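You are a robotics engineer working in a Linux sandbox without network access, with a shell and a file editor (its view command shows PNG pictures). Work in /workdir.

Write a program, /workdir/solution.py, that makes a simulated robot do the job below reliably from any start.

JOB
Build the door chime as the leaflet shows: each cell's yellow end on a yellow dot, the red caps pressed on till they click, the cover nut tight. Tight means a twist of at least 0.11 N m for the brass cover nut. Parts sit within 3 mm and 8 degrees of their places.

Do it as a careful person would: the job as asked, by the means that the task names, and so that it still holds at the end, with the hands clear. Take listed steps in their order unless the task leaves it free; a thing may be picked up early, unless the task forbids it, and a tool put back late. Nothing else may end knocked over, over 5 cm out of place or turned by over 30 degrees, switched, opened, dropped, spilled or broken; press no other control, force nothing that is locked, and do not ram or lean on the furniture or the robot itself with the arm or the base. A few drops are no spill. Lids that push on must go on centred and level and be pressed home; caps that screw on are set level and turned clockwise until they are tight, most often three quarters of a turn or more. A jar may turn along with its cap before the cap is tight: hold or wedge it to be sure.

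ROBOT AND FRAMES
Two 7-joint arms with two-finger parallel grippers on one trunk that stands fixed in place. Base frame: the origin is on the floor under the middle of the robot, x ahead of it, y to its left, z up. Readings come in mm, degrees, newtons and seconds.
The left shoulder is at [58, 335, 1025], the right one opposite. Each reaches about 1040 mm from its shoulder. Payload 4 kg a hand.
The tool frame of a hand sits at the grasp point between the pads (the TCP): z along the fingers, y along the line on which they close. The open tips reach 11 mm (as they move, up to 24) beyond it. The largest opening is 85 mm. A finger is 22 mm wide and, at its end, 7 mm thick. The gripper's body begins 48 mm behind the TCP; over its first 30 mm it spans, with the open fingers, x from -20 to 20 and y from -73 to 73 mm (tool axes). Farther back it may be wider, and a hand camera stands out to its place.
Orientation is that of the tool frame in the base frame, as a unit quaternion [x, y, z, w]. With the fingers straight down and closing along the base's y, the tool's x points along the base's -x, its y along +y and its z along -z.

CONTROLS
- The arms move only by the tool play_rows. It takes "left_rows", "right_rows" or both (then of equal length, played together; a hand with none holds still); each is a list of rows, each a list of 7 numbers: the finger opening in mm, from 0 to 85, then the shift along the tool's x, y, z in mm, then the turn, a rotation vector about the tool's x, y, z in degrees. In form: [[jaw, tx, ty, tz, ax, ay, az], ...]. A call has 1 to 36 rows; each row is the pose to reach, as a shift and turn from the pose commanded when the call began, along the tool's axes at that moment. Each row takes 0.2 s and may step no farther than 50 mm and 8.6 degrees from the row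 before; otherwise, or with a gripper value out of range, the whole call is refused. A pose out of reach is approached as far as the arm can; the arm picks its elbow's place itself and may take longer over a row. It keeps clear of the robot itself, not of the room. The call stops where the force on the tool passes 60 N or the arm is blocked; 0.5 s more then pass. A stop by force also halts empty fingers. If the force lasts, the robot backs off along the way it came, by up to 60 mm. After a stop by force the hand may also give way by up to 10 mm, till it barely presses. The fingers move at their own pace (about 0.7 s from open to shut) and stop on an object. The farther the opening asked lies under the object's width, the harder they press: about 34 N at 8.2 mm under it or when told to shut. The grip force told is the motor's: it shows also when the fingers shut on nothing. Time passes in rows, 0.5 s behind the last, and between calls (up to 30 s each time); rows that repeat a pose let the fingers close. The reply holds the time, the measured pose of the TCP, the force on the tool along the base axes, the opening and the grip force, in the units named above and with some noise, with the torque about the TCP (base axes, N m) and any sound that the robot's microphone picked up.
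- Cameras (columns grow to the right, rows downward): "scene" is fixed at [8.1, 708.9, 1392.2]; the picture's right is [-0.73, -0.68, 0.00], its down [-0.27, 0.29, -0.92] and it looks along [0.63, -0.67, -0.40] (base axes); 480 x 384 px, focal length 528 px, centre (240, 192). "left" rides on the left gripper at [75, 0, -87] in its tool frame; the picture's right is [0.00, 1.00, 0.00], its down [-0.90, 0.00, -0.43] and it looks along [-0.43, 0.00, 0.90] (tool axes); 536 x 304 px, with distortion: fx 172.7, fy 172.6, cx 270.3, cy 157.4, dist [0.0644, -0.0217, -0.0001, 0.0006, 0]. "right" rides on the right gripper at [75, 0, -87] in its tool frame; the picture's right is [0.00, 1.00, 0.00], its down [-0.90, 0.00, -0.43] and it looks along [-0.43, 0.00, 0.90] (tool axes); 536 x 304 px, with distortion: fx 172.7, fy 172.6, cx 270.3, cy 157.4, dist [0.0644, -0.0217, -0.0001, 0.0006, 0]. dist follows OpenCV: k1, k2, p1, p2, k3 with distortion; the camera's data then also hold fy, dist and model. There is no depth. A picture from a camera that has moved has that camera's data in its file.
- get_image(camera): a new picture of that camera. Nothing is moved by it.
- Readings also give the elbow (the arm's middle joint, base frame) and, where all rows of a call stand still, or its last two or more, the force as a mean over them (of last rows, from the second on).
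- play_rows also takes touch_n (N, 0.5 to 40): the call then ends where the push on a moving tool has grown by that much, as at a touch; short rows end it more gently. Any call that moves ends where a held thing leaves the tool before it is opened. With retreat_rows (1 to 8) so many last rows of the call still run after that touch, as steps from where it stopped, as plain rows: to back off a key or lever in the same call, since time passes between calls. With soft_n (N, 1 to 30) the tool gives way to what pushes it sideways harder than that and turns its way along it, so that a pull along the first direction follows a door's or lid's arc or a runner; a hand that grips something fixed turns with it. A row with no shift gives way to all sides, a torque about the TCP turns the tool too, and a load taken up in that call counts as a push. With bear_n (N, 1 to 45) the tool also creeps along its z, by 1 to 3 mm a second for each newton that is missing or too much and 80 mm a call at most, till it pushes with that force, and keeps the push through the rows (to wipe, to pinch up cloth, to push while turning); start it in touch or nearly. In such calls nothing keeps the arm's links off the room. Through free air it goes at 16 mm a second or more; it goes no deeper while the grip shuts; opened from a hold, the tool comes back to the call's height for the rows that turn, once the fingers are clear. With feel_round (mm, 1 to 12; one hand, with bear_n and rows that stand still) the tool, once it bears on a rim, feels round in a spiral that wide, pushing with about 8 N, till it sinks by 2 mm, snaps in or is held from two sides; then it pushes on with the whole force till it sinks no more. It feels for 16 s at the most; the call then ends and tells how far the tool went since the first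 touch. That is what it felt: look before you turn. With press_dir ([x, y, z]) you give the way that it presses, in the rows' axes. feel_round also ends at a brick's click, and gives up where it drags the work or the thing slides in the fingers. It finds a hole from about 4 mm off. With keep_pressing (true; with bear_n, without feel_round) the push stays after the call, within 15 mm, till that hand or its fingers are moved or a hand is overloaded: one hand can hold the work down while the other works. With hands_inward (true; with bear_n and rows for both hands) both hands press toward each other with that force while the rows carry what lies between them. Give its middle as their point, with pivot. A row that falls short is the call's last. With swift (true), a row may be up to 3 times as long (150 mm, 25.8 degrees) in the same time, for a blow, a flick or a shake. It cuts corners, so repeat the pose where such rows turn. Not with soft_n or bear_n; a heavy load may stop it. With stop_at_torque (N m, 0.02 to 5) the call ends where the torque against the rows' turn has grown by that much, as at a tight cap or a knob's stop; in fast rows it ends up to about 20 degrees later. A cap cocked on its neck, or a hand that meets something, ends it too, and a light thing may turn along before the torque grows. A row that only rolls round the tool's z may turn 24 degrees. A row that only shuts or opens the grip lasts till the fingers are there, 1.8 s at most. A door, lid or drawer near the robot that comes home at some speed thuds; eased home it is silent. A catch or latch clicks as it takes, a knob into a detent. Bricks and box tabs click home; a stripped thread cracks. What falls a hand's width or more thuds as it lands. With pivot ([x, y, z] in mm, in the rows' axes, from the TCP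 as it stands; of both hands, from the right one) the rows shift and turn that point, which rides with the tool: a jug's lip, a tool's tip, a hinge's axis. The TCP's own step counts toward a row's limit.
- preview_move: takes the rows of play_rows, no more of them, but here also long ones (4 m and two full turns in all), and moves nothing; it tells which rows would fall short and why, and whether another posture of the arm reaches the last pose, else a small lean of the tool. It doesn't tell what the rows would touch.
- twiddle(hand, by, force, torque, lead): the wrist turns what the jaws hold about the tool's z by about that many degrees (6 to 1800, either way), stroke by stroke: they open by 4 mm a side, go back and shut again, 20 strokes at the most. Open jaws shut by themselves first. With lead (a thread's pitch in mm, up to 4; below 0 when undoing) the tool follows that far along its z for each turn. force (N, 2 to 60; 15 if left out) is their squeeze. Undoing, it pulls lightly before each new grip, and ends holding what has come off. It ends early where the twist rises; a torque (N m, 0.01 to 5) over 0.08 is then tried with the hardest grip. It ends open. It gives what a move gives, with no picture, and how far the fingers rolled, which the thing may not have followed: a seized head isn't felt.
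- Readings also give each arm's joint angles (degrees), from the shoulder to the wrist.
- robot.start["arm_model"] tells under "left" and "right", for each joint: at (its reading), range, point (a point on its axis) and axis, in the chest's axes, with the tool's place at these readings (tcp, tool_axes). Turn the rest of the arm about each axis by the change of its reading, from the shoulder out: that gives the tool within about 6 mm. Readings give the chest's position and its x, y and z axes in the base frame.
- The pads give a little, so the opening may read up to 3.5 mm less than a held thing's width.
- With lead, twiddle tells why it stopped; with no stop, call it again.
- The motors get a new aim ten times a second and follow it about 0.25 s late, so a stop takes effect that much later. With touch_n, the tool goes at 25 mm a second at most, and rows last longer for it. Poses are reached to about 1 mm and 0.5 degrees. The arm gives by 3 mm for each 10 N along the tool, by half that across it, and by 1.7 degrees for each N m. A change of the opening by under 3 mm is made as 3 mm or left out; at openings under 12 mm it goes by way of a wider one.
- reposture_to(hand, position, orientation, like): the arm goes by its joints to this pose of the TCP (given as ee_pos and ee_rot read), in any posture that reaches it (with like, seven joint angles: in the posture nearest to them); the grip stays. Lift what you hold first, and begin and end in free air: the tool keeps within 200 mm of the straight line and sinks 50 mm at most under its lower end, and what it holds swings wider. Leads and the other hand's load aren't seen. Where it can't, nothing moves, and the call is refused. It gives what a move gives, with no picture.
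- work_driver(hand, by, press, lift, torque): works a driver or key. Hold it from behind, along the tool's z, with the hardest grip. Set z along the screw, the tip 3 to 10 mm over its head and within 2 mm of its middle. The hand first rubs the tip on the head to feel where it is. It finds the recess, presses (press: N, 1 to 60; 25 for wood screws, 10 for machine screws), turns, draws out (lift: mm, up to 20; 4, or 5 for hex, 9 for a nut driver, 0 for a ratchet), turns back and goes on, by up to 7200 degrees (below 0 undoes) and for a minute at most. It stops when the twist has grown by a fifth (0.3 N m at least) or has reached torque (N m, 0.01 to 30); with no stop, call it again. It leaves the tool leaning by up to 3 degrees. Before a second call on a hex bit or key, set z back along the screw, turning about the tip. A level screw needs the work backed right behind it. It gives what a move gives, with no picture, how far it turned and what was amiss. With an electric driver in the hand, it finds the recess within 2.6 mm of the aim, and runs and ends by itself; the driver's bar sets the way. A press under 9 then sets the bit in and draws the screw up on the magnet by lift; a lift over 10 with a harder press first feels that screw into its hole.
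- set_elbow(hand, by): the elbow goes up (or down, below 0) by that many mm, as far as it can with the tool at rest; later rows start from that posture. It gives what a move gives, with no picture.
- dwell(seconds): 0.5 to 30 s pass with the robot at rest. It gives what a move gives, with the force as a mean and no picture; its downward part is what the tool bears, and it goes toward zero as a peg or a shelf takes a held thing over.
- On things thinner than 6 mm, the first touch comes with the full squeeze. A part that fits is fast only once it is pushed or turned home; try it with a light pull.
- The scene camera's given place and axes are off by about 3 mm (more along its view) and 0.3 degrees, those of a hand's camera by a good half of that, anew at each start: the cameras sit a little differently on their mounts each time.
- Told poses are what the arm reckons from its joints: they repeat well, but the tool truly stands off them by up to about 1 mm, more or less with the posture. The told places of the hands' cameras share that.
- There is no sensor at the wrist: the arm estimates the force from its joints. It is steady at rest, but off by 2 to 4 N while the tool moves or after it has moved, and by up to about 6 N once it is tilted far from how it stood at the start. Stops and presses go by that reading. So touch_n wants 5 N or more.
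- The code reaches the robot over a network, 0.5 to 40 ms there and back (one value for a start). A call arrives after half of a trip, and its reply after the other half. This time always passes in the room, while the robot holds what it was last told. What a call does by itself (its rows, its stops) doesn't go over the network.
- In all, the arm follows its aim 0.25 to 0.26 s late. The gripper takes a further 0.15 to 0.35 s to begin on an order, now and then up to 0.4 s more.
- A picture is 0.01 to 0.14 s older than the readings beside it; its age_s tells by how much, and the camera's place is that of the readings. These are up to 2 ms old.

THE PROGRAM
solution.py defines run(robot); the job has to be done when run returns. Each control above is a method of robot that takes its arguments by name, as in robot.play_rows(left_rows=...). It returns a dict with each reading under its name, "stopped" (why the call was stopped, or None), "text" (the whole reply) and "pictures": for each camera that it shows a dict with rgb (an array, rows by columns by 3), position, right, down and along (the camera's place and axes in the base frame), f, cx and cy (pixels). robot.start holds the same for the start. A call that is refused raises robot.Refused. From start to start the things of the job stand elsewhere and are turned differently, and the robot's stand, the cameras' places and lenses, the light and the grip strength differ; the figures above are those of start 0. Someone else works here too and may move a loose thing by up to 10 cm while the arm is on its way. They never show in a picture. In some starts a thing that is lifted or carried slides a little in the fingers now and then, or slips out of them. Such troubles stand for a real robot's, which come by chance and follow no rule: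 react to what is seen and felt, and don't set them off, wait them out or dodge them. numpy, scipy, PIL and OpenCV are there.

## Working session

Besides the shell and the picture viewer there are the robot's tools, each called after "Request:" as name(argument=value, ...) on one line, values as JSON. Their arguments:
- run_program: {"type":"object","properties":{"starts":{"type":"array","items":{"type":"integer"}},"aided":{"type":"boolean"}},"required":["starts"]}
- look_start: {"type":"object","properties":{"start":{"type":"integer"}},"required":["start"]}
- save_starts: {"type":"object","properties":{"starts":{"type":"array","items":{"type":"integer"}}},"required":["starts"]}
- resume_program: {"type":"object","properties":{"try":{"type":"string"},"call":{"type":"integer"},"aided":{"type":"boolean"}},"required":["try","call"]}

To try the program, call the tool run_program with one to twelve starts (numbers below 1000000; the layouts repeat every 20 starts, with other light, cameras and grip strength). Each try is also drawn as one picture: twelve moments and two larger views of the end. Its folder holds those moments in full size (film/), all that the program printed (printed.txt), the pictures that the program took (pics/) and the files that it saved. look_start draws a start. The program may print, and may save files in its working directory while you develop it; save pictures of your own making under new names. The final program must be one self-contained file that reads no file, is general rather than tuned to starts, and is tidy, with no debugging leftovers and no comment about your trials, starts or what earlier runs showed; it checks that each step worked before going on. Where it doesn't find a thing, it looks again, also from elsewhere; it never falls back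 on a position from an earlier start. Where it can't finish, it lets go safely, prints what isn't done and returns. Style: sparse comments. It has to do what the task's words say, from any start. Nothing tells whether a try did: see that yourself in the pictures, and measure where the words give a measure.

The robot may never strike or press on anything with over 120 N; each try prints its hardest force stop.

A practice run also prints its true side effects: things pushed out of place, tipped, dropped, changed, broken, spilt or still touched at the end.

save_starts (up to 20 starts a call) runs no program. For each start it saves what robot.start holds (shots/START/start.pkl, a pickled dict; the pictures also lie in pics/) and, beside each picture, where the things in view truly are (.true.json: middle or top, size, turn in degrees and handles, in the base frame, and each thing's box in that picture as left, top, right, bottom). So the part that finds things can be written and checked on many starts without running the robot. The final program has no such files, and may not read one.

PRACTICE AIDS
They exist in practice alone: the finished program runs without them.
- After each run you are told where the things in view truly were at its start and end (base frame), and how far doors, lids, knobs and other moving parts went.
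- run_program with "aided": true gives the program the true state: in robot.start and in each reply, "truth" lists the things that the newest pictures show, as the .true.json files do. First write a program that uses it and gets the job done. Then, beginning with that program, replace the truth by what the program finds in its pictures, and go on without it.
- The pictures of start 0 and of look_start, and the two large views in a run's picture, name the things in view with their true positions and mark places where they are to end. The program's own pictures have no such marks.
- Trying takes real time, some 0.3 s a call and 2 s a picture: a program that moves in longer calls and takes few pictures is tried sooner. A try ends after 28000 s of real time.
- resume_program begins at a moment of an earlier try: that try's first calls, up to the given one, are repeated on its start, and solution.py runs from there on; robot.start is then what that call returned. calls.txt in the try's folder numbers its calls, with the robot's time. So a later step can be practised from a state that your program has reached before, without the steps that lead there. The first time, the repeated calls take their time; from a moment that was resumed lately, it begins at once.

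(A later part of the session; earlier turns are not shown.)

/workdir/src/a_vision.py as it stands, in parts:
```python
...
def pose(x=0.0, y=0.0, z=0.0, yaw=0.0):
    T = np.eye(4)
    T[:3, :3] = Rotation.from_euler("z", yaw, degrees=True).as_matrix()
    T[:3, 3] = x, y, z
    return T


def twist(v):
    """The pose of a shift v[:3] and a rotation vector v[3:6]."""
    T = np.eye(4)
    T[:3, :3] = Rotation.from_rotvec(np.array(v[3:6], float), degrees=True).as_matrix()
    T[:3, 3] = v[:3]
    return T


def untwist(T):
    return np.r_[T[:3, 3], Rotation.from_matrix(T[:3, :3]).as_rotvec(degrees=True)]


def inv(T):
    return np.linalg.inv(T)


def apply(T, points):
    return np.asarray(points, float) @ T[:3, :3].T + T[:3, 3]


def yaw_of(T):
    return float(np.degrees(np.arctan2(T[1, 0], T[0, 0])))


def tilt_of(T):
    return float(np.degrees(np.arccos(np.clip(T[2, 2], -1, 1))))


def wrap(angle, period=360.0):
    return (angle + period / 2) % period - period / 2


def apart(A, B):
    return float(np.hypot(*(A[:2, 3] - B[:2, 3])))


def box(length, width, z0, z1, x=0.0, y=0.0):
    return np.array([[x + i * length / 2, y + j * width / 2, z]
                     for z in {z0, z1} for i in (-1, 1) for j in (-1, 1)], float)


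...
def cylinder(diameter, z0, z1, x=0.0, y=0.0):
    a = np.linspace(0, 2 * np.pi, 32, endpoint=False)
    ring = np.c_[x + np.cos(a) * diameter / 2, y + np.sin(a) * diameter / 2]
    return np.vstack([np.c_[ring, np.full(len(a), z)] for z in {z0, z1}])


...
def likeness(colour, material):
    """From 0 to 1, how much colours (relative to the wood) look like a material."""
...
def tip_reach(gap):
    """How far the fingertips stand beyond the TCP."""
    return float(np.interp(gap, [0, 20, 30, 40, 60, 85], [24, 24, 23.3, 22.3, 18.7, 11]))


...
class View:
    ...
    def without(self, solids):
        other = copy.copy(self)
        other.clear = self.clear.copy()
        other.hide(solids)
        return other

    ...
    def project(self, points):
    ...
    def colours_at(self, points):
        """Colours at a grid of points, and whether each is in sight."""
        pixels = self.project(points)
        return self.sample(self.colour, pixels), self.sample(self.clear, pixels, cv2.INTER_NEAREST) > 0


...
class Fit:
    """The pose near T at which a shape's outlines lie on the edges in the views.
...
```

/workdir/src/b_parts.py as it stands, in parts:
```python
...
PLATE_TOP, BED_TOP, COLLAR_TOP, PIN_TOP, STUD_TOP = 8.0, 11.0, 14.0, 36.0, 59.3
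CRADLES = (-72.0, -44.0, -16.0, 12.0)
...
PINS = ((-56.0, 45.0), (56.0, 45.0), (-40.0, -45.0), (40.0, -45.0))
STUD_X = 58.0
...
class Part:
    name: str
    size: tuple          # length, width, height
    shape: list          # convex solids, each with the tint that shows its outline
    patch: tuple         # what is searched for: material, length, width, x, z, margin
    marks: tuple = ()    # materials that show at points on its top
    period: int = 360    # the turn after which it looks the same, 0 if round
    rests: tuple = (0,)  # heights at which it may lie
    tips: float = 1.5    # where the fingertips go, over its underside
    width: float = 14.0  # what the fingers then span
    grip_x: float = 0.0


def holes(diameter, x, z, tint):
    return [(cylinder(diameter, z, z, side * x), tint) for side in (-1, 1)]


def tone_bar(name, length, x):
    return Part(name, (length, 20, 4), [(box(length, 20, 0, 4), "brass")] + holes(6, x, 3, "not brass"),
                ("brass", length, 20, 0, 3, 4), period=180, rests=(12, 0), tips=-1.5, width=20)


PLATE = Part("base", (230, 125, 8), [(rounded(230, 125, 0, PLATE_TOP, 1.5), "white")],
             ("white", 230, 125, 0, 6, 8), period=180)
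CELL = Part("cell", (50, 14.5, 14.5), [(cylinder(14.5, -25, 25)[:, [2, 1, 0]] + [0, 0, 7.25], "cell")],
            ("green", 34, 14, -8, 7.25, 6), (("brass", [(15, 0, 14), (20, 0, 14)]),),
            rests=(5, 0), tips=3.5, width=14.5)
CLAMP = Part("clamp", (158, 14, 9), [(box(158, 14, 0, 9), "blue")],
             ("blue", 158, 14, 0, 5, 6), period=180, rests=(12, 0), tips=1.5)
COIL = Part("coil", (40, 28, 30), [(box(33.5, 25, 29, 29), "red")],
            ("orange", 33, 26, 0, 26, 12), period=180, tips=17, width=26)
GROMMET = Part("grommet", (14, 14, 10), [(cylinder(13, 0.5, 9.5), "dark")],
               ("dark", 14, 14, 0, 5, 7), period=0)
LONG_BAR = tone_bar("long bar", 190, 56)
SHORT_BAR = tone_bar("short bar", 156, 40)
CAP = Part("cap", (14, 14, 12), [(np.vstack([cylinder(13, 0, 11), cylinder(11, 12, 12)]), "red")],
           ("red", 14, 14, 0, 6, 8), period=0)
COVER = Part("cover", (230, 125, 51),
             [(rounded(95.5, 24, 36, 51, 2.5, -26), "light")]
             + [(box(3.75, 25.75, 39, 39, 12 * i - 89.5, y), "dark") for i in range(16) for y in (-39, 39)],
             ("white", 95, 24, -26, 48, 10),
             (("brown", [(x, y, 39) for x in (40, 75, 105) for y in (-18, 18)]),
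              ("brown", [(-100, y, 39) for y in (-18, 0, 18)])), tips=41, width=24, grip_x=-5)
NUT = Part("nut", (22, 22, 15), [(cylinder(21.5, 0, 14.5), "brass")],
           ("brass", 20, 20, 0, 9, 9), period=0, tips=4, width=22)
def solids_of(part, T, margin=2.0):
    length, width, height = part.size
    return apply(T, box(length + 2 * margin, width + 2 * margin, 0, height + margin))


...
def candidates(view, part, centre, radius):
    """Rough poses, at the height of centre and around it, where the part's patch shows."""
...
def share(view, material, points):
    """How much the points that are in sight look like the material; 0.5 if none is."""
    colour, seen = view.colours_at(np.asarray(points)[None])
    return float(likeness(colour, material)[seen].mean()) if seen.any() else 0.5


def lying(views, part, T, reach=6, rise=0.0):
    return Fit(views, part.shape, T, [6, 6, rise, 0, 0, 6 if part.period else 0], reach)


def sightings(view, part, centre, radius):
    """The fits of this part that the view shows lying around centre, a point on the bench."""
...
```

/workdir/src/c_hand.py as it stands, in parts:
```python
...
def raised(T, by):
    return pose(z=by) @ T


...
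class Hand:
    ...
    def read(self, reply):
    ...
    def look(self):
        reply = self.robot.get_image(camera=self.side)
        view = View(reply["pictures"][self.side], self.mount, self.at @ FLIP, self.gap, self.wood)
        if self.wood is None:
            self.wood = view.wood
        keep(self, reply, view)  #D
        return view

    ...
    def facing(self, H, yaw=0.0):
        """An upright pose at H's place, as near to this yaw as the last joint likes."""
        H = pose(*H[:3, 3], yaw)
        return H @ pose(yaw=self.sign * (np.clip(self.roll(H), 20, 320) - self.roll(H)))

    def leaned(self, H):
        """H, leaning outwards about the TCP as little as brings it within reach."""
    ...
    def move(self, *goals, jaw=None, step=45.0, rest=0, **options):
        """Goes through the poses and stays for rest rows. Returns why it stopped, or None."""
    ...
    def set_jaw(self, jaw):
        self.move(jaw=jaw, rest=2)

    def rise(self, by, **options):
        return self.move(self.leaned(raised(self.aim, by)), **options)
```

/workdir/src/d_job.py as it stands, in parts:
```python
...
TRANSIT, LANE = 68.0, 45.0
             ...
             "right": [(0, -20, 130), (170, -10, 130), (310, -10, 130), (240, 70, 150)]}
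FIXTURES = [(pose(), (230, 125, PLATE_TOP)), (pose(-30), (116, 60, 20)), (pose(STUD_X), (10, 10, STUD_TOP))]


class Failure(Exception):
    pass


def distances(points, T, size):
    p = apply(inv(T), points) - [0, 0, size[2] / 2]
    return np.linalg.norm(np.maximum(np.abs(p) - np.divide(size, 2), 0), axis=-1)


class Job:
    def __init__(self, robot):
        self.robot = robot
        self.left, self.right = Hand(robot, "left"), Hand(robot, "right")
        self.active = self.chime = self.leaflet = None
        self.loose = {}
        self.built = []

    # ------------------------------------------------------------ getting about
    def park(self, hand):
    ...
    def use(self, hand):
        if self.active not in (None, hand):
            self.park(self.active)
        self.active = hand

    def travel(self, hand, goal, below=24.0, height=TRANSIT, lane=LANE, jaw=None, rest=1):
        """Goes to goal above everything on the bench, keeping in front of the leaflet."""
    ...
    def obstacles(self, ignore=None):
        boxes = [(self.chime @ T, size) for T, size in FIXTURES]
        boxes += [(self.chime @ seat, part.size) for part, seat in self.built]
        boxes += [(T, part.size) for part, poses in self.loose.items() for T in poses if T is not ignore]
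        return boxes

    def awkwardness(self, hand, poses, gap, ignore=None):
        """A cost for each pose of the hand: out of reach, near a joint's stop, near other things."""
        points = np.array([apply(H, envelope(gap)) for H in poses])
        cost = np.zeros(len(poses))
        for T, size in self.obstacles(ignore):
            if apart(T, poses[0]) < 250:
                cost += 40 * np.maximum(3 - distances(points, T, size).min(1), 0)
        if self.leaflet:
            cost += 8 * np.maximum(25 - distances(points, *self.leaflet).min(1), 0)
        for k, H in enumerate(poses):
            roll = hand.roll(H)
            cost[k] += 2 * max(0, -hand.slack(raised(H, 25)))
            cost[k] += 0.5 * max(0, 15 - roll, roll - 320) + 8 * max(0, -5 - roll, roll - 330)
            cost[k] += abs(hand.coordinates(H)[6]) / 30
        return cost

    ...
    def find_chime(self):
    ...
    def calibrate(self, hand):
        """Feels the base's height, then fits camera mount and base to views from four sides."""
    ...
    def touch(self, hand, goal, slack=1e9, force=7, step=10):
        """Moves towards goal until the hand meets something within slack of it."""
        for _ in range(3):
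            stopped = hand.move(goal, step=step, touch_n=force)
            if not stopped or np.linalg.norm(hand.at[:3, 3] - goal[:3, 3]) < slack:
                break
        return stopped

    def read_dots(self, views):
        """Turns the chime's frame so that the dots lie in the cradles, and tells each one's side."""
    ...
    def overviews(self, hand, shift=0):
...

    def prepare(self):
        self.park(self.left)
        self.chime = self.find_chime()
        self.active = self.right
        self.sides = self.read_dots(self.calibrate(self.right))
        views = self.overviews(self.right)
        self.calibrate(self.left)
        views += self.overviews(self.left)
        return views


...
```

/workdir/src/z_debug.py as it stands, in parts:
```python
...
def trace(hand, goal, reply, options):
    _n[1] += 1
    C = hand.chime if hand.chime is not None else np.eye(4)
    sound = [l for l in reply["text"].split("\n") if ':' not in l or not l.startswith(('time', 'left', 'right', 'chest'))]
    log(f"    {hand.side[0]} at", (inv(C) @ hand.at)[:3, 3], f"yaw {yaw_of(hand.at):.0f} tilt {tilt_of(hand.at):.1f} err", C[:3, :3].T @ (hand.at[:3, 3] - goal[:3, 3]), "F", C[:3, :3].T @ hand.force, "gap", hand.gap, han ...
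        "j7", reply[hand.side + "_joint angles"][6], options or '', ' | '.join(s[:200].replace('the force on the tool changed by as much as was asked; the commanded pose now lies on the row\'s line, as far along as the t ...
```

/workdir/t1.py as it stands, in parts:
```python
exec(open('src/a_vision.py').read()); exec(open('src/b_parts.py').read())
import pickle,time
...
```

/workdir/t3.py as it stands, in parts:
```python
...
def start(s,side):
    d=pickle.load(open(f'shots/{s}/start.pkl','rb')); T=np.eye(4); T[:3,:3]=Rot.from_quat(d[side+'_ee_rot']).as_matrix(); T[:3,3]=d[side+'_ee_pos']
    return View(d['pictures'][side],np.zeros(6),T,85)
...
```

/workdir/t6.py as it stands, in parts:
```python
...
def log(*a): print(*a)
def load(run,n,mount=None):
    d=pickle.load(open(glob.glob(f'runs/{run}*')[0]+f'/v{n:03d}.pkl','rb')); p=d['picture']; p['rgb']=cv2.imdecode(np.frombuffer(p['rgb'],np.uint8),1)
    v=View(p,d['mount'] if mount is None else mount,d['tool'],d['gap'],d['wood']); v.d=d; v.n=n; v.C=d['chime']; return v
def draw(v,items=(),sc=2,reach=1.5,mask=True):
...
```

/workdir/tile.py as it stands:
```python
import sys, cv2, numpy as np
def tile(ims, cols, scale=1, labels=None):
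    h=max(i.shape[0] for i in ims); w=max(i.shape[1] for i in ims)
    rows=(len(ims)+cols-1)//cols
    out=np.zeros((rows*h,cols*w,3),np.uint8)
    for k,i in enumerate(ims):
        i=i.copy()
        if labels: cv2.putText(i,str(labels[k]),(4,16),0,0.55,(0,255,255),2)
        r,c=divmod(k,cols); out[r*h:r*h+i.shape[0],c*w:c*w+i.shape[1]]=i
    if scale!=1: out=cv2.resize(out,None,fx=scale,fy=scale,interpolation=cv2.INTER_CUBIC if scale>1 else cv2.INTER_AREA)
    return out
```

View /workdir/mine/o.png

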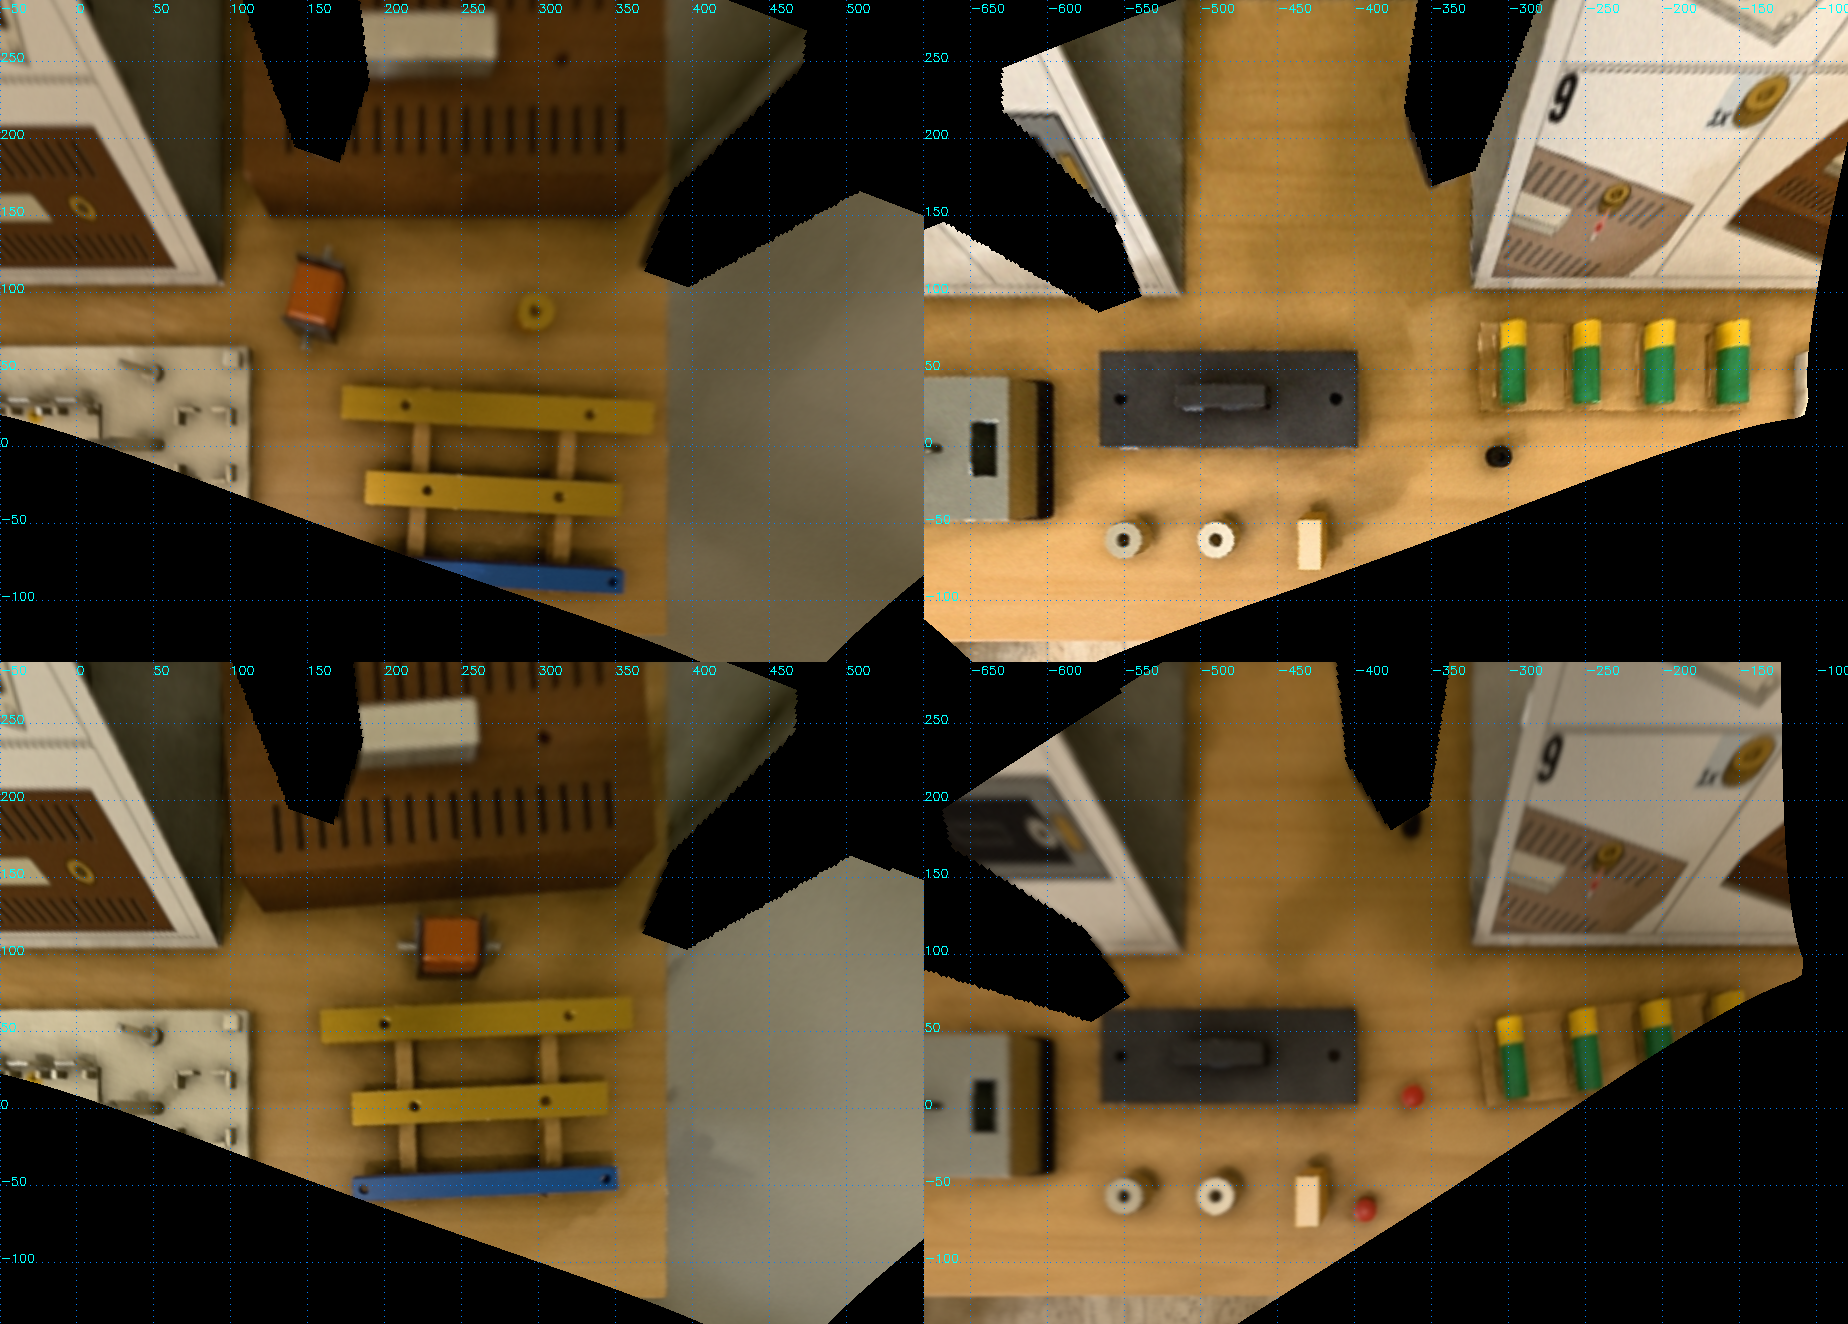

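```bash
cd /workdir; python3 - <<'E'
s=open('src/d_job.py').read()
s=s.replace('''        self.active = self.chime = self.leaflet = None
        self.loose = {}
        self.built = []
''','''        self.active = self.chime = self.sides = None
        self.leaflets = []
        self.needed = dict(KIT)
        self.loose = {part: [] for part in KIT}
        self.built = []
''')
s=s.replace('''class Failure''','''KIT = {COVER: 1, LONG_BAR: 1, SHORT_BAR: 1, CLAMP: 1, COIL: 1, CELL: 4, CAP: 4, GROMMET: 4, NUT: 1}


class Failure''').replace("STUD_TOP))]\n\n\nKIT","STUD_TOP))]\nKIT")
s=s.replace('''        if self.leaflet:
            cost += 8 * np.maximum(25 - distances(points, *self.leaflet).min(1), 0)
''','''        for leaflet in self.leaflets:
            cost += 8 * np.maximum(16 - distances(points, *leaflet).min(1), 0)
''')
s=s.replace('''for part, poses in self.loose.items() for T in poses if T is not ignore]''','''for part in KIT for T in self.likely(part) if T is not ignore]''')
s=s[:s.index("    def prepare(self):")]
s+='''    def find_leaflets(self, views):
        """Leaning boxes for the leaflets, from the white along their feet."""
        us, vs = np.arange(-640, 320, 4), np.arange(80, 170, 2)
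        grid = apply(self.chime, np.dstack([*np.meshgrid(us, vs), np.zeros((len(vs), len(us)))]))
        white, count = 0, 1e-6
        for view in views:
            colour, seen = view.colours_at(grid)
            seen &= np.linalg.norm(grid - view.eye, axis=2) < 400
            white, count = white + likeness(colour, "white") * seen, count + seen
        white = white / count > 0.4
        foot = int(np.argmax(white[:, us > -300].sum(1) > 50))
        runs = ndimage.label(ndimage.binary_closing(white[max(foot - 4, 0):foot + 5].any(0), np.ones(5)))[0]
        for run, in ndimage.find_objects(runs):
            u0, u1 = us[run][0] - 2, us[run][-1] + 2
            if u1 - u0 > 60:
                T = self.chime @ pose((u0 + u1) / 2, vs[foot] - 3) @ twist([0, 0, 0, -23, 0, 0])
                self.leaflets.append((T @ pose(0, 100, -100), (u1 - u0, 200, 400)))
                log("leaflet", u0, u1, vs[foot])  #D

    def likely(self, part):
        return self.loose[part][:self.needed[part]]

    def spot(self, view, part, centre, radius):
        """Sightings of loose parts of this kind: those on the bench and on no other known thing."""
        solids = [apply(T, box(*size[:2], 0, size[2])) for T, size in self.leaflets]
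        solids += [solids_of(PLATE, self.chime)] + [solids_of(p, self.chime @ T) for p, T in self.built]
        solids += [solids_of(p, T) for p in KIT if p.size[0] > part.size[0] for T in self.likely(p)]
        free = view.without(solids)
        fits = []
        for fit in sightings(view, part, np.r_[centre[:2], self.chime[2, 3]], radius):
            middle = apply(fit.pose, [[[0, 0, part.size[2] / 2]]])
            ring = apply(fit.pose, cylinder(part.size[0] + 24, 0, 0))
            if free.colours_at(middle)[1].all() and (part.period or share(free, "wood", ring) > 0.5):
                fits.append(fit)
        return fits

    def take_stock(self, views, parts):
        for part in parts:
            heaps = []
            for view in views:
                for fit in self.spot(view, part, apply(view.tool, [-30, 0, 0]), 240):
                    heap = next((h for h in heaps if apart(h[0].pose, fit.pose) < 12), [])
                    if not heap:
                        heaps.append(heap)
                    heap.append(fit)
            heaps.sort(key=lambda heap: -sum(fit.score ** 2 for fit in heap))
            self.loose[part] = [max(heap, key=lambda fit: fit.support * fit.score).pose for heap in heaps]
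            log("stock", part.name, [(np.round(h[0].pose[:2, 3]).tolist(), [round(f.score, 1) for f in h]) for h in heaps])  #D

    def prepare(self):
        self.park(self.left)
        self.chime = self.find_chime()
        self.active = self.right
        self.sides = self.read_dots(self.calibrate(self.right))
        views = self.overviews(self.right)
        self.calibrate(self.left)
        views += self.overviews(self.left)
        self.find_leaflets(views)
        self.take_stock(views, KIT)

    def search(self, part, shift):
        hands = sorted((self.left, self.right), key=lambda hand: hand is not self.active)
        for hand in hands:
            self.take_stock(self.overviews(hand, shift), [part])
            if self.loose[part]:
                break

    # ------------------------------------------------------------ taking a part

    def plan(self, hand, part, T, seat):
        """The best grip for taking the part from T to its seat, and what it costs."""
        options = []
        for pitch in (0, 4, 8, 13, -4, -8):
            grips = [pose(yaw=yaw) @ grip_on(part, pitch, yaw) for yaw in part.turns]
            taking = self.awkwardness(hand, [T @ G for G in grips], part.width + 10, T)
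            placing = self.awkwardness(hand, [self.chime @ seat @ G for G in grips], part.width + 4)
            cost = taking + (placing if part.period == 360 else placing.min()) + 2.5 * abs(pitch)
            options.append((cost.min() + 4 * (hand is not self.active), grips[cost.argmin()]))
            if cost.min() < 2.5 * abs(pitch) + 10:
                break
        return min(options, key=lambda option: option[0])

    def fetch(self, part, seat):
        """Takes one loose part of this kind. Returns the hand, and its pose in the part's frame."""
        searches = 0
        for _ in range(12):
            if not self.loose[part]:
                if searches == 3:
                    break
                self.search(part, (0, 60, -60)[searches])
                searches += 1
                continue
            cost, G, hand, T = min(((*self.plan(hand, part, T, seat), hand, T) for T in self.likely(part)
                                    for hand in (self.left, self.right)), key=lambda option: option[0])
            log("plan", part.name, hand.side, cost, (inv(self.chime) @ T)[:3, 3], untwist(G))  #D
            TAG[0] = "hover " + part.name  #D
            self.use(hand)
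            self.travel(hand, raised(T @ G, part.size[2] - part.tips + 22), jaw=part.width + 10, rest=2)
            view = hand.look()
            now = self.identify(view, part, T)
            self.loose[part] = [P for P in self.loose[part] if P is not T]
            if now is None:
                continue
            if apart(now, T) < 8 and abs(wrap(yaw_of(now) - yaw_of(T))) < 10:
                G = self.grasp(hand, part, now, G)
                if G is not None:
                    return hand, G
            self.loose[part].insert(0, now)
        raise Failure(f"no {part.name} could be found and picked up")

    def identify(self, view, part, T):
        """The part that was last seen at T, as it lies now."""
        others = [P for P in self.likely(part) if P is not T]
        for radius in (20, 130):
            fits = [fit for fit in self.spot(view, part, T[:3, 3], radius)
                    if all(apart(fit.pose, P) > 10 for P in others)]
            if fits:
                now = max(fits, key=lambda fit: fit.score - apart(fit.pose, T) / 500).pose
                log("seen", untwist(inv(T) @ now), [f.score for f in fits])  #D
                if part.period != 360:
                    turn = wrap(yaw_of(now) - yaw_of(T), part.period) if part.period else 0
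                    now = pose(*now[:3, 3], yaw_of(T) + turn)
                return now
        log("not seen")  #D
        return None

    def grasp(self, hand, part, T, G):
        goal = hand.leaned(T @ G)
        hand.move(hand.leaned(raised(goal, part.size[2] - part.tips + 4)))
        if part.period == 0:
            self.touch(hand, raised(goal, -part.tips - 4), slack=12)
            log("bench", hand.at[2, 3] - goal[2, 3] + part.tips)  #D
            T = raised(T, hand.at[2, 3] - goal[2, 3] + part.tips)
            hand.move(hand.leaned(T @ G))
        else:
            self.touch(hand, goal)
        TAG[0] = "open " + part.name  #D
        view = hand.look()  #D
        fit = lying([view], part, T, 4)  #D
        log("open", untwist(inv(T) @ fit.pose), fit.score, fit.sigma)  #D
        hand.set_jaw(max(0, part.width - 9))
        if hand.gap < part.width - 5 or hand.gap > part.width + 3:
            hand.set_jaw(part.width + 10)
            hand.rise(part.size[2] + 20)
            return None
        TAG[0] = "gripped " + part.name  #D
        view = hand.look()
        if part.period == 0:
            T, G = T @ pose(yaw=yaw_of(G)), pose(yaw=-yaw_of(G)) @ G
        fit = lying([view], part, T, 4)
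        log("gripped", untwist(inv(T) @ fit.pose), fit.score, fit.sigma, "G", untwist(inv(fit.pose) @ hand.at))  #D
        G = inv(fit.pose) @ hand.at
        hand.rise(12, step=6)
        return G

    # ------------------------------------------------------------ putting it in

    def refit_chime(self, hand, view, carried=()):
        solids = [solids_of(part, hand.chime @ T) for part, T in self.built] + list(carried)
        fit = Fit([view.without(solids)], PLATE.shape, hand.chime, [0.7, 0.7, 0.5, 0, 0, 0.2], 2.5)
        log("chime", untwist(inv(hand.chime) @ fit.pose), fit.score, fit.support, fit.sigma)  #D
        return fit.pose if fit.score > 0.5 else hand.chime

    def offer(self, hand, part, seat, G, height):
        """Carries the part to this height over its seat. Returns the hand's pose for seating it."""
        if part.period != 360:
            seats = [seat @ pose(yaw=yaw) for yaw in part.turns]
            seat = seats[self.awkwardness(hand, [self.chime @ S @ G for S in seats], part.width + 4).argmin()]
        below = max(24, G[2, 3])
        self.travel(hand, raised(hand.chime @ seat @ G, height), below, lane=10 if part is COVER else LANE, rest=2)
        TAG[0] = "offer " + part.name  #D
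        view = hand.look()
        T = hand.at @ inv(G)
        spread = [2, 0.5, 2, 1, 3, 1] if part.period else [2, 0.5, 0, 0, 0, 0]
        fit = Fit([view], part.shape, T, spread, 4)
        log("held", untwist(inv(T) @ fit.pose), fit.score, fit.support, fit.sigma)  #D
        C = self.refit_chime(hand, view, [solids_of(part, fit.pose)])
        if part.period:
            G = inv(fit.pose) @ hand.at
        return C @ seat @ G

    def install(self, part, seat, entry, drop=0.0):
        hand, G = self.fetch(part, seat)
        goal = self.offer(hand, part, seat, G, entry + 9)
        hand.move(raised(goal, entry + 5), step=3, rest=1)
        hand.move(raised(goal, entry + 2.5), step=3, rest=1)
        log("over", untwist(inv(goal) @ hand.at))  #D
        self.touch(hand, raised(goal, drop or -3), step=4)
        log("down", untwist(inv(goal) @ hand.at))  #D
        if hand.at[2, 3] - goal[2, 3] > drop + 1.5:
            TAG[0] = "stuck " + part.name  #D
            hand.look()  #D
            hand.move(rest=2, bear_n=12, feel_round=3)
            log("felt", untwist(inv(goal) @ hand.at))  #D
        hand.set_jaw(part.width + 4)
        hand.rise(part.size[2] + 10)
        TAG[0] = "placed " + part.name  #D
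        view = hand.look()
        T = goal @ inv(G)
        fit = lying([view], part, T, 4)
        log("placed", part.name, untwist(inv(T) @ fit.pose), fit.score)  #D
        self.needed[part] -= 1
        self.built.append((part, seat))
        return hand

    def press(self, hand, x, y, z, force):
        self.use(hand)
        goal = hand.facing(hand.chime @ pose(x, y, z + 24))
        self.travel(hand, raised(goal, 12), jaw=0)
        self.touch(hand, raised(goal, -3), slack=14)
        hand.move(rest=8, bear_n=force)
        log("pressed", hand.at[2, 3] - goal[2, 3])  #D
        hand.rise(15)

    def build(self):
        self.prepare()
        for x, side in zip(CRADLES, self.sides):
            self.install(CELL, pose(x, 0, BED_TOP, 90 * side), 9)
        self.install(CLAMP, pose(-30, 0, 26), 9.5)
        self.install(COIL, pose(90, 0, PLATE_TOP, 90), 8)
        for x, y in PINS:
            self.install(GROMMET, pose(x, y, COLLAR_TOP), 22)
        self.install(LONG_BAR, pose(0, 45, 24), 12, 3)
        self.install(SHORT_BAR, pose(0, -45, 24), 12, 3)
        for x, y in PINS:
            self.install(CAP, pose(x, y, 28), 8)
        for x, y in PINS:
            self.press(self.right, x, y, 40, 40)
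        self.install(COVER, pose(0, 0, PLATE_TOP), 16)
        hand, G = self.fetch(NUT, pose(STUD_X, 0, 47))
        goal = self.offer(hand, NUT, pose(STUD_X, 0, 47), G, 20)
        hand.move(raised(goal, 15), step=3, rest=1)
        self.touch(hand, goal, step=3)
        for _ in range(2):
            reply = self.robot.twiddle(hand=hand.side, by=1080, force=15, torque=0.15, lead=1.0)
            hand.read(reply)
            hand.aim, hand.jaw = hand.at, hand.gap
            trace(hand, goal, reply, None)  #D
            log(reply["text"][-600:])  #D
        hand.rise(30)
        hand.look()
        self.park(hand)


def run(robot):
    Job(robot).build()
'''
s=s.replace("pose(yaw=yaw) @ grip_on(part, pitch, yaw)","part.grip(yaw, pitch)")
open('src/d_job.py','w').write(s)
s=open('src/b_parts.py').read()
s=s.replace('''    grip_x: float = 0.0

''','''    grip_x: float = 0.0

    @property
    def turns(self):
        return range(0, 360, 180 if self.period else 15)

    def grip(self, yaw, pitch):
        """A hand's pose, in the part's frame, as it holds the part."""
        tips = pose(self.grip_x, 0, self.tips + 11 * abs(np.sin(np.radians(pitch))), yaw)
        return tips @ twist([0, 0, 0, 0, -pitch, 0]) @ pose(z=tip_reach(self.width))

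''')
open('src/b_parts.py','w').write(s)
E
cat > t8.py <<'E'
from t6 import *
run=sys.argv[1]
V=[load(run,n) for n in (6,7,8,9,14,15,16,17)]
class R: start=pickle.load(open('shots/0/start.pkl','rb'))
j=Job(R); j.chime=V[0].C; j.right.chime=V[0].C; j.left.chime=V[-1].C; j.active=j.left
t=time.time(); j.find_leaflets(V); j.take_stock(V,KIT); print(time.time()-t)
for part,seat in [(CELL,pose(12,0,11,-90)),(CELL,pose(12,0,11,90)),(CLAMP,pose(-30,0,26)),(COIL,pose(90,0,8,90)),(GROMMET,pose(56,45,14)),(GROMMET,pose(-40,-45,14)),(LONG_BAR,pose(0,45,24)),(COVER,pose(0,0,8)),(NUT,pose(58,0,47))]:
    t=time.time()
    for T in j.likely(part):
        print(part.name,T[:2,3],[(h.side,round(c,1),round(yaw_of(T@G)),round(tilt_of(G))) for h in (j.left,j.right) for c,G in [j.plan(h,part,T,seat)]])
    print('   ',round(time.time()-t,1))
E
python3 t8.py 007_start14 > mine/a.txt 2>&1 & python3 t8.py 007_start6 > mine/b.txt 2>&1; wait; cat mine/a.txt mine/b.txt
```

```text
leaflet -634 -514 104
leaflet -326 98 104
stock cover []
stock long bar [([595.0, -353.0], [0.8, 0.8, 0.8])]
stock short bar [([543.0, -350.0], [0.9, 0.8])]
stock clamp [([495.0, -349.0], [0.9, 1.0])]
stock coil [([664.0, -242.0], [0.4, 0.4])]
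stock cell [([625.0, 217.0], [0.9])]
stock cap [([543.0, 109.0], [0.9, 1.0, 1.0, 1.0]), ([478.0, 59.0], [0.9, 1.0, 1.0]), ([505.0, 234.0], [1.0, 1.0, 0.9]), ([485.0, 173.0], [1.0, 0.8])]
stock grommet [([568.0, 224.0], [1.0, 1.0, 1.0, 1.0]), ([486.0, 90.0], [1.0, 1.0, 1.0]), ([540.0, 152.0], [1.0, 1.0, 1.0]), ([487.0, -13.0], [1.0, 1.0])]
stock nut [([665.0, -379.0], [0.5, 0.5])]
13.436903238296509
cell [625.18 216.98] [('left', np.float64(127.7), 0, 0), ('right', np.float64(301.7), 0, 8)]
    0.0
cell [625.18 216.98] [('left', np.float64(121.7), 0, 0), ('right', np.float64(295.7), 0, 8)]
    0.0
clamp [ 495.73 -348.3 ] [('left', np.float64(191.3), -93, 13), ('right', np.float64(10.1), -93, 0)]
    0.0
coil [ 664.47 -242.26] [('left', np.float64(445.5), 78, 8), ('right', np.float64(133.4), 78, 0)]
    0.0
grommet [567.42 224.4 ] [('left', np.float64(33.5), 15, 13), ('right', np.float64(42.5), 30, 13)]
grommet [485.86  89.78] [('left', np.float64(33.5), -15, 13), ('right', np.float64(5.1), 30, 0)]
grommet [538.98 152.71] [('left', np.float64(33.0), 0, 13), ('right', np.float64(12.2), 0, 0)]
grommet [485.19 -13.41] [('left', np.float64(33.0), 0, 13), ('right', np.float64(4.0), 0, 0)]
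    0.4
grommet [567.42 224.4 ] [('left', np.float64(0.5), 15, 0), ('right', np.float64(42.5), 30, 13)]
grommet [485.86  89.78] [('left', np.float64(1.0), 30, 0), ('right', np.float64(5.1), 30, 0)]
grommet [538.98 152.71] [('left', np.float64(0.0), 0, 0), ('right', np.float64(12.2), 0, 0)]
grommet [485.19 -13.41] [('left', np.float64(0.0), 0, 0), ('right', np.float64(4.0), 0, 0)]
    0.2
long bar [ 595.17 -353.93] [('left', np.float64(323.7), -93, 13), ('right', np.float64(18.9), -93, 0)]
    0.0
    0.0
nut [ 654.93 -377.72] [('left', np.float64(369.6), -45, 13), ('right', np.float64(5.0), -30, 0)]
    0.1
leaflet -326 98 106
stock cover [([620.0, -216.0], [0.9])]
stock long bar [([477.0, -243.0], [0.8, 0.8, 0.9])]
stock short bar [([426.0, -244.0], [0.9, 0.9, 0.7])]
stock clamp [([378.0, -246.0], [1.0, 1.0, 0.9])]
stock coil [([512.0, -223.0], [0.5, 0.6])]
stock cell [([452.0, 316.0], [0.8, 0.8, 0.6]), ([451.0, 270.0], [0.5, 0.7])]
stock cap [([399.0, 246.0], [1.0, 1.0, 1.0, 1.0]), ([358.0, 406.0], [1.0, 0.8, 0.9, 0.9]), ([342.0, 183.0], [1.0, 1.0, 1.0]), ([429.0, 376.0], [0.8, 0.9, 1.0, 0.7])]
stock grommet [([344.0, 341.0], [1.0, 1.0, 1.0]), ([604.0, 378.0], [1.0, 1.0, 0.6]), ([325.0, 128.0], [1.0, 1.0]), ([333.0, -96.0], [1.0, 1.0]), ([248.0, -362.0], [0.6])]
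stock nut [([332.0, -52.0], [0.5])]
14.037678956985474
cell [453.95 316.16] [('left', np.float64(129.1), 7, 0), ('right', np.float64(255.1), -173, 8)]
cell [457.91 270.8 ] [('left', np.float64(126.2), 8, 0), ('right', np.float64(182.9), -172, 8)]
    0.1
cell [453.95 316.16] [('left', np.float64(123.1), 7, 0), ('right', np.float64(249.6), 7, 8)]
cell [457.91 270.8 ] [('left', np.float64(120.3), 8, 0), ('right', np.float64(177.4), 8, 8)]
    0.1
clamp [ 377.91 -246.06] [('left', np.float64(6.1), 92, 0), ('right', np.float64(9.9), -88, 0)]
    0.0
coil [ 515.93 -229.95] [('left', np.float64(161.6), 0, 13), ('right', np.float64(124.8), 0, 0)]
    0.0
grommet [344.45 340.37] [('left', np.float64(1.0), 30, 0), ('right', np.float64(37.5), 30, 13)]
grommet [604.24 377.76] [('left', np.float64(41.0), -105, 13), ('right', np.float64(438.7), 45, 13)]
grommet [324.93 127.72] [('left', np.float64(0.0), 0, 0), ('right', np.float64(4.0), 0, 0)]
grommet [332.77 -95.7 ] [('left', np.float64(0.0), 0, 0), ('right', np.float64(4.0), 0, 0)]
    0.3
grommet [344.45 340.37] [('left', np.float64(1.0), 30, 0), ('right', np.float64(37.5), 30, 13)]
grommet [604.24 377.76] [('left', np.float64(41.0), -105, 13), ('right', np.float64(438.7), 45, 13)]
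grommet [324.93 127.72] [('left', np.float64(0.0), 0, 0), ('right', np.float64(4.0), 0, 0)]
grommet [332.77 -95.7 ] [('left', np.float64(0.0), 0, 0), ('right', np.float64(4.0), 0, 0)]
    0.3
long bar [ 476.68 -241.96] [('left', np.float64(155.0), 92, 8), ('right', np.float64(138.7), -88, 0)]
    0.0
cover [ 620.04 -216.46] [('left', np.float64(181.9), 94, 8), ('right', np.float64(9.9), -86, 0)]
    0.0
nut [331.94 -51.88] [('left', np.float64(0.0), 0, 0), ('right', np.float64(4.0), 0, 0)]
    0.0
```

```bash
cd /workdir; cat > t9.py <<'E'
from t6 import *
def crop(v,items,P,sc=4,w=60,h=45):
    im=draw(v,items,sc)[::-1,::-1]; u,r=((v.project(P)+.5)*sc).astype(int); u=np.clip(u,w*sc,im.shape[1]-w*sc); r=np.clip(r,h*sc,im.shape[0]-h*sc)
    return np.ascontiguousarray(im[r-h*sc:r+h*sc,u-w*sc:u+w*sc][::-1,::-1])
if __name__=='__main__':
  ims=[]
  for run,n,part,c in [('007_start14',17,CELL,(626,150)),('007_start14',15,CELL,(626,150)),('007_start6',17,CELL,(460,250)),('007_start14',9,COVER,(783,-325)),('007_start14',7,COVER,(783,-325)),('007_start14',9,COIL,(660,-245)),('007_start14',8,COIL,(660,-245)),('007_start6',9,COIL,(520,-225)),('007_start14',9,NUT,(660,-380)),('007_start14',8,NUT,(660,-380)),('007_start6',6,NUT,(332,-52)),('007_start6',2,NUT,(332,-52))]:
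    v=load(run,n); cs=candidates(v,part,np.r_[c,905.+part.rests[0]],100 if part is CELL else 40); items=[]
    for T in cs:
        f=lying([v],part,T,4); m=[round(share(v,a,apply(T,p)),2) for a,p in part.marks]
        print(run,n,part.name,T[:2,3],round(yaw_of(T)),m,'->',f.pose[:2,3],round(yaw_of(f.pose)),round(f.score,2))
        if all(x>.4 for x in m): items.append((part.shape,f.pose))
    P=np.r_[c,915.]; ims.append(crop(v,items,P,w=58))
    l=v.rgb.copy(); v.rgb=np.dstack([likeness(v.colour,part.patch[0])*255]*3); ims.append(crop(v,[],P,w=58))
  cv2.imwrite('mine/o.png',tile(ims,6,0.7))
E
python3 t9.py
```

```text
007_start14 17 cell [624.  82.] 0 [1.0] -> [625.59  83.02] 0 0.88
007_start14 17 cell [608.  82.] 180 [0.0] -> [608.13  82.97] 179 0.54
007_start14 17 cell [626. 126.] 0 [1.0] -> [624.38 128.05] 1 0.76
007_start14 17 cell [610. 126.] 180 [0.0] -> [615.02 127.73] 180 0.54
007_start14 17 cell [624. 218.] 0 [1.0] -> [624.7  217.91] 0 0.84
007_start14 17 cell [608. 218.] 180 [0.0] -> [609.33 217.9 ] 180 0.56
007_start14 17 cell [624. 172.] 0 [1.0] -> [625.54 173.3 ] 2 0.84
007_start14 17 cell [608. 172.] 180 [0.0] -> [608.44 172.82] -179 0.54
007_start14 15 cell [624.  82.] 0 [0.85] -> [623.91  82.74] -1 0.85
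007_start14 15 cell [608.  82.] 180 [0.0] -> [616.3   82.78] 180 0.57
007_start14 15 cell [624. 126.] 0 [1.0] -> [623.75 127.51] 0 0.72
007_start14 15 cell [608. 126.] 180 [0.0] -> [607.9 127.4] -180 0.56
007_start14 15 cell [626. 174.] 0 [0.99] -> [623.84 172.7 ] 0 0.76
007_start14 15 cell [610. 174.] 180 [0.0] -> [617.38 172.75] -180 0.63
007_start14 15 cell [624. 216.] 0 [1.0] -> [623.51 217.37] 1 0.53
007_start14 15 cell [608. 216.] 180 [0.13] -> [612.77 217.76] 179 0.48
007_start6 17 cell [468. 180.] 0 [1.0] -> [468.42 181.44] 7 0.74
007_start6 17 cell [452. 180.] 180 [0.0] -> [450.46 179.41] -173 0.44
007_start6 17 cell [452. 314.] 0 [1.0] -> [452.82 315.46] 6 0.63
007_start6 17 cell [436. 314.] 180 [0.0] -> [436.03 313.75] -177 0.29
007_start6 17 cell [458. 270.] 0 [1.0] -> [458.27 270.81] 7 0.76
007_start6 17 cell [442. 270.] 180 [0.0] -> [449.69 269.82] -173 0.51
007_start6 17 cell [464. 226.] 0 [1.0] -> [462.54 226.17] 7 0.73
007_start6 17 cell [448. 226.] 180 [0.0] -> [454.85 225.23] -174 0.63
007_start14 9 cover [ 768.11 -264.57] 110 [0.33, 1.0] -> [ 768.27 -263.42] 114 0.11
007_start14 9 cover [ 785.89 -313.43] -70 [1.0, 1.0] -> [ 791.38 -311.18] -73 0.21
007_start14 9 coil [ 662. -247.] 165 [] -> [ 659.74 -245.22] 165 0.7
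007_start14 8 coil [ 660. -249.] 75 [] -> [ 661.49 -250.94] 76 0.24
007_start6 9 coil [ 518. -227.] 0 [] -> [ 516.08 -230.  ] 0 0.59
007_start14 9 nut [ 656. -380.] 0 [] -> [ 654.99 -377.73] 0 0.46
007_start14 8 nut [ 658. -378.] 0 [] -> [ 662.28 -378.42] 0 0.26
007_start6 6 nut [332. -54.] 0 [] -> [331.9  -52.23] 0 0.56
```

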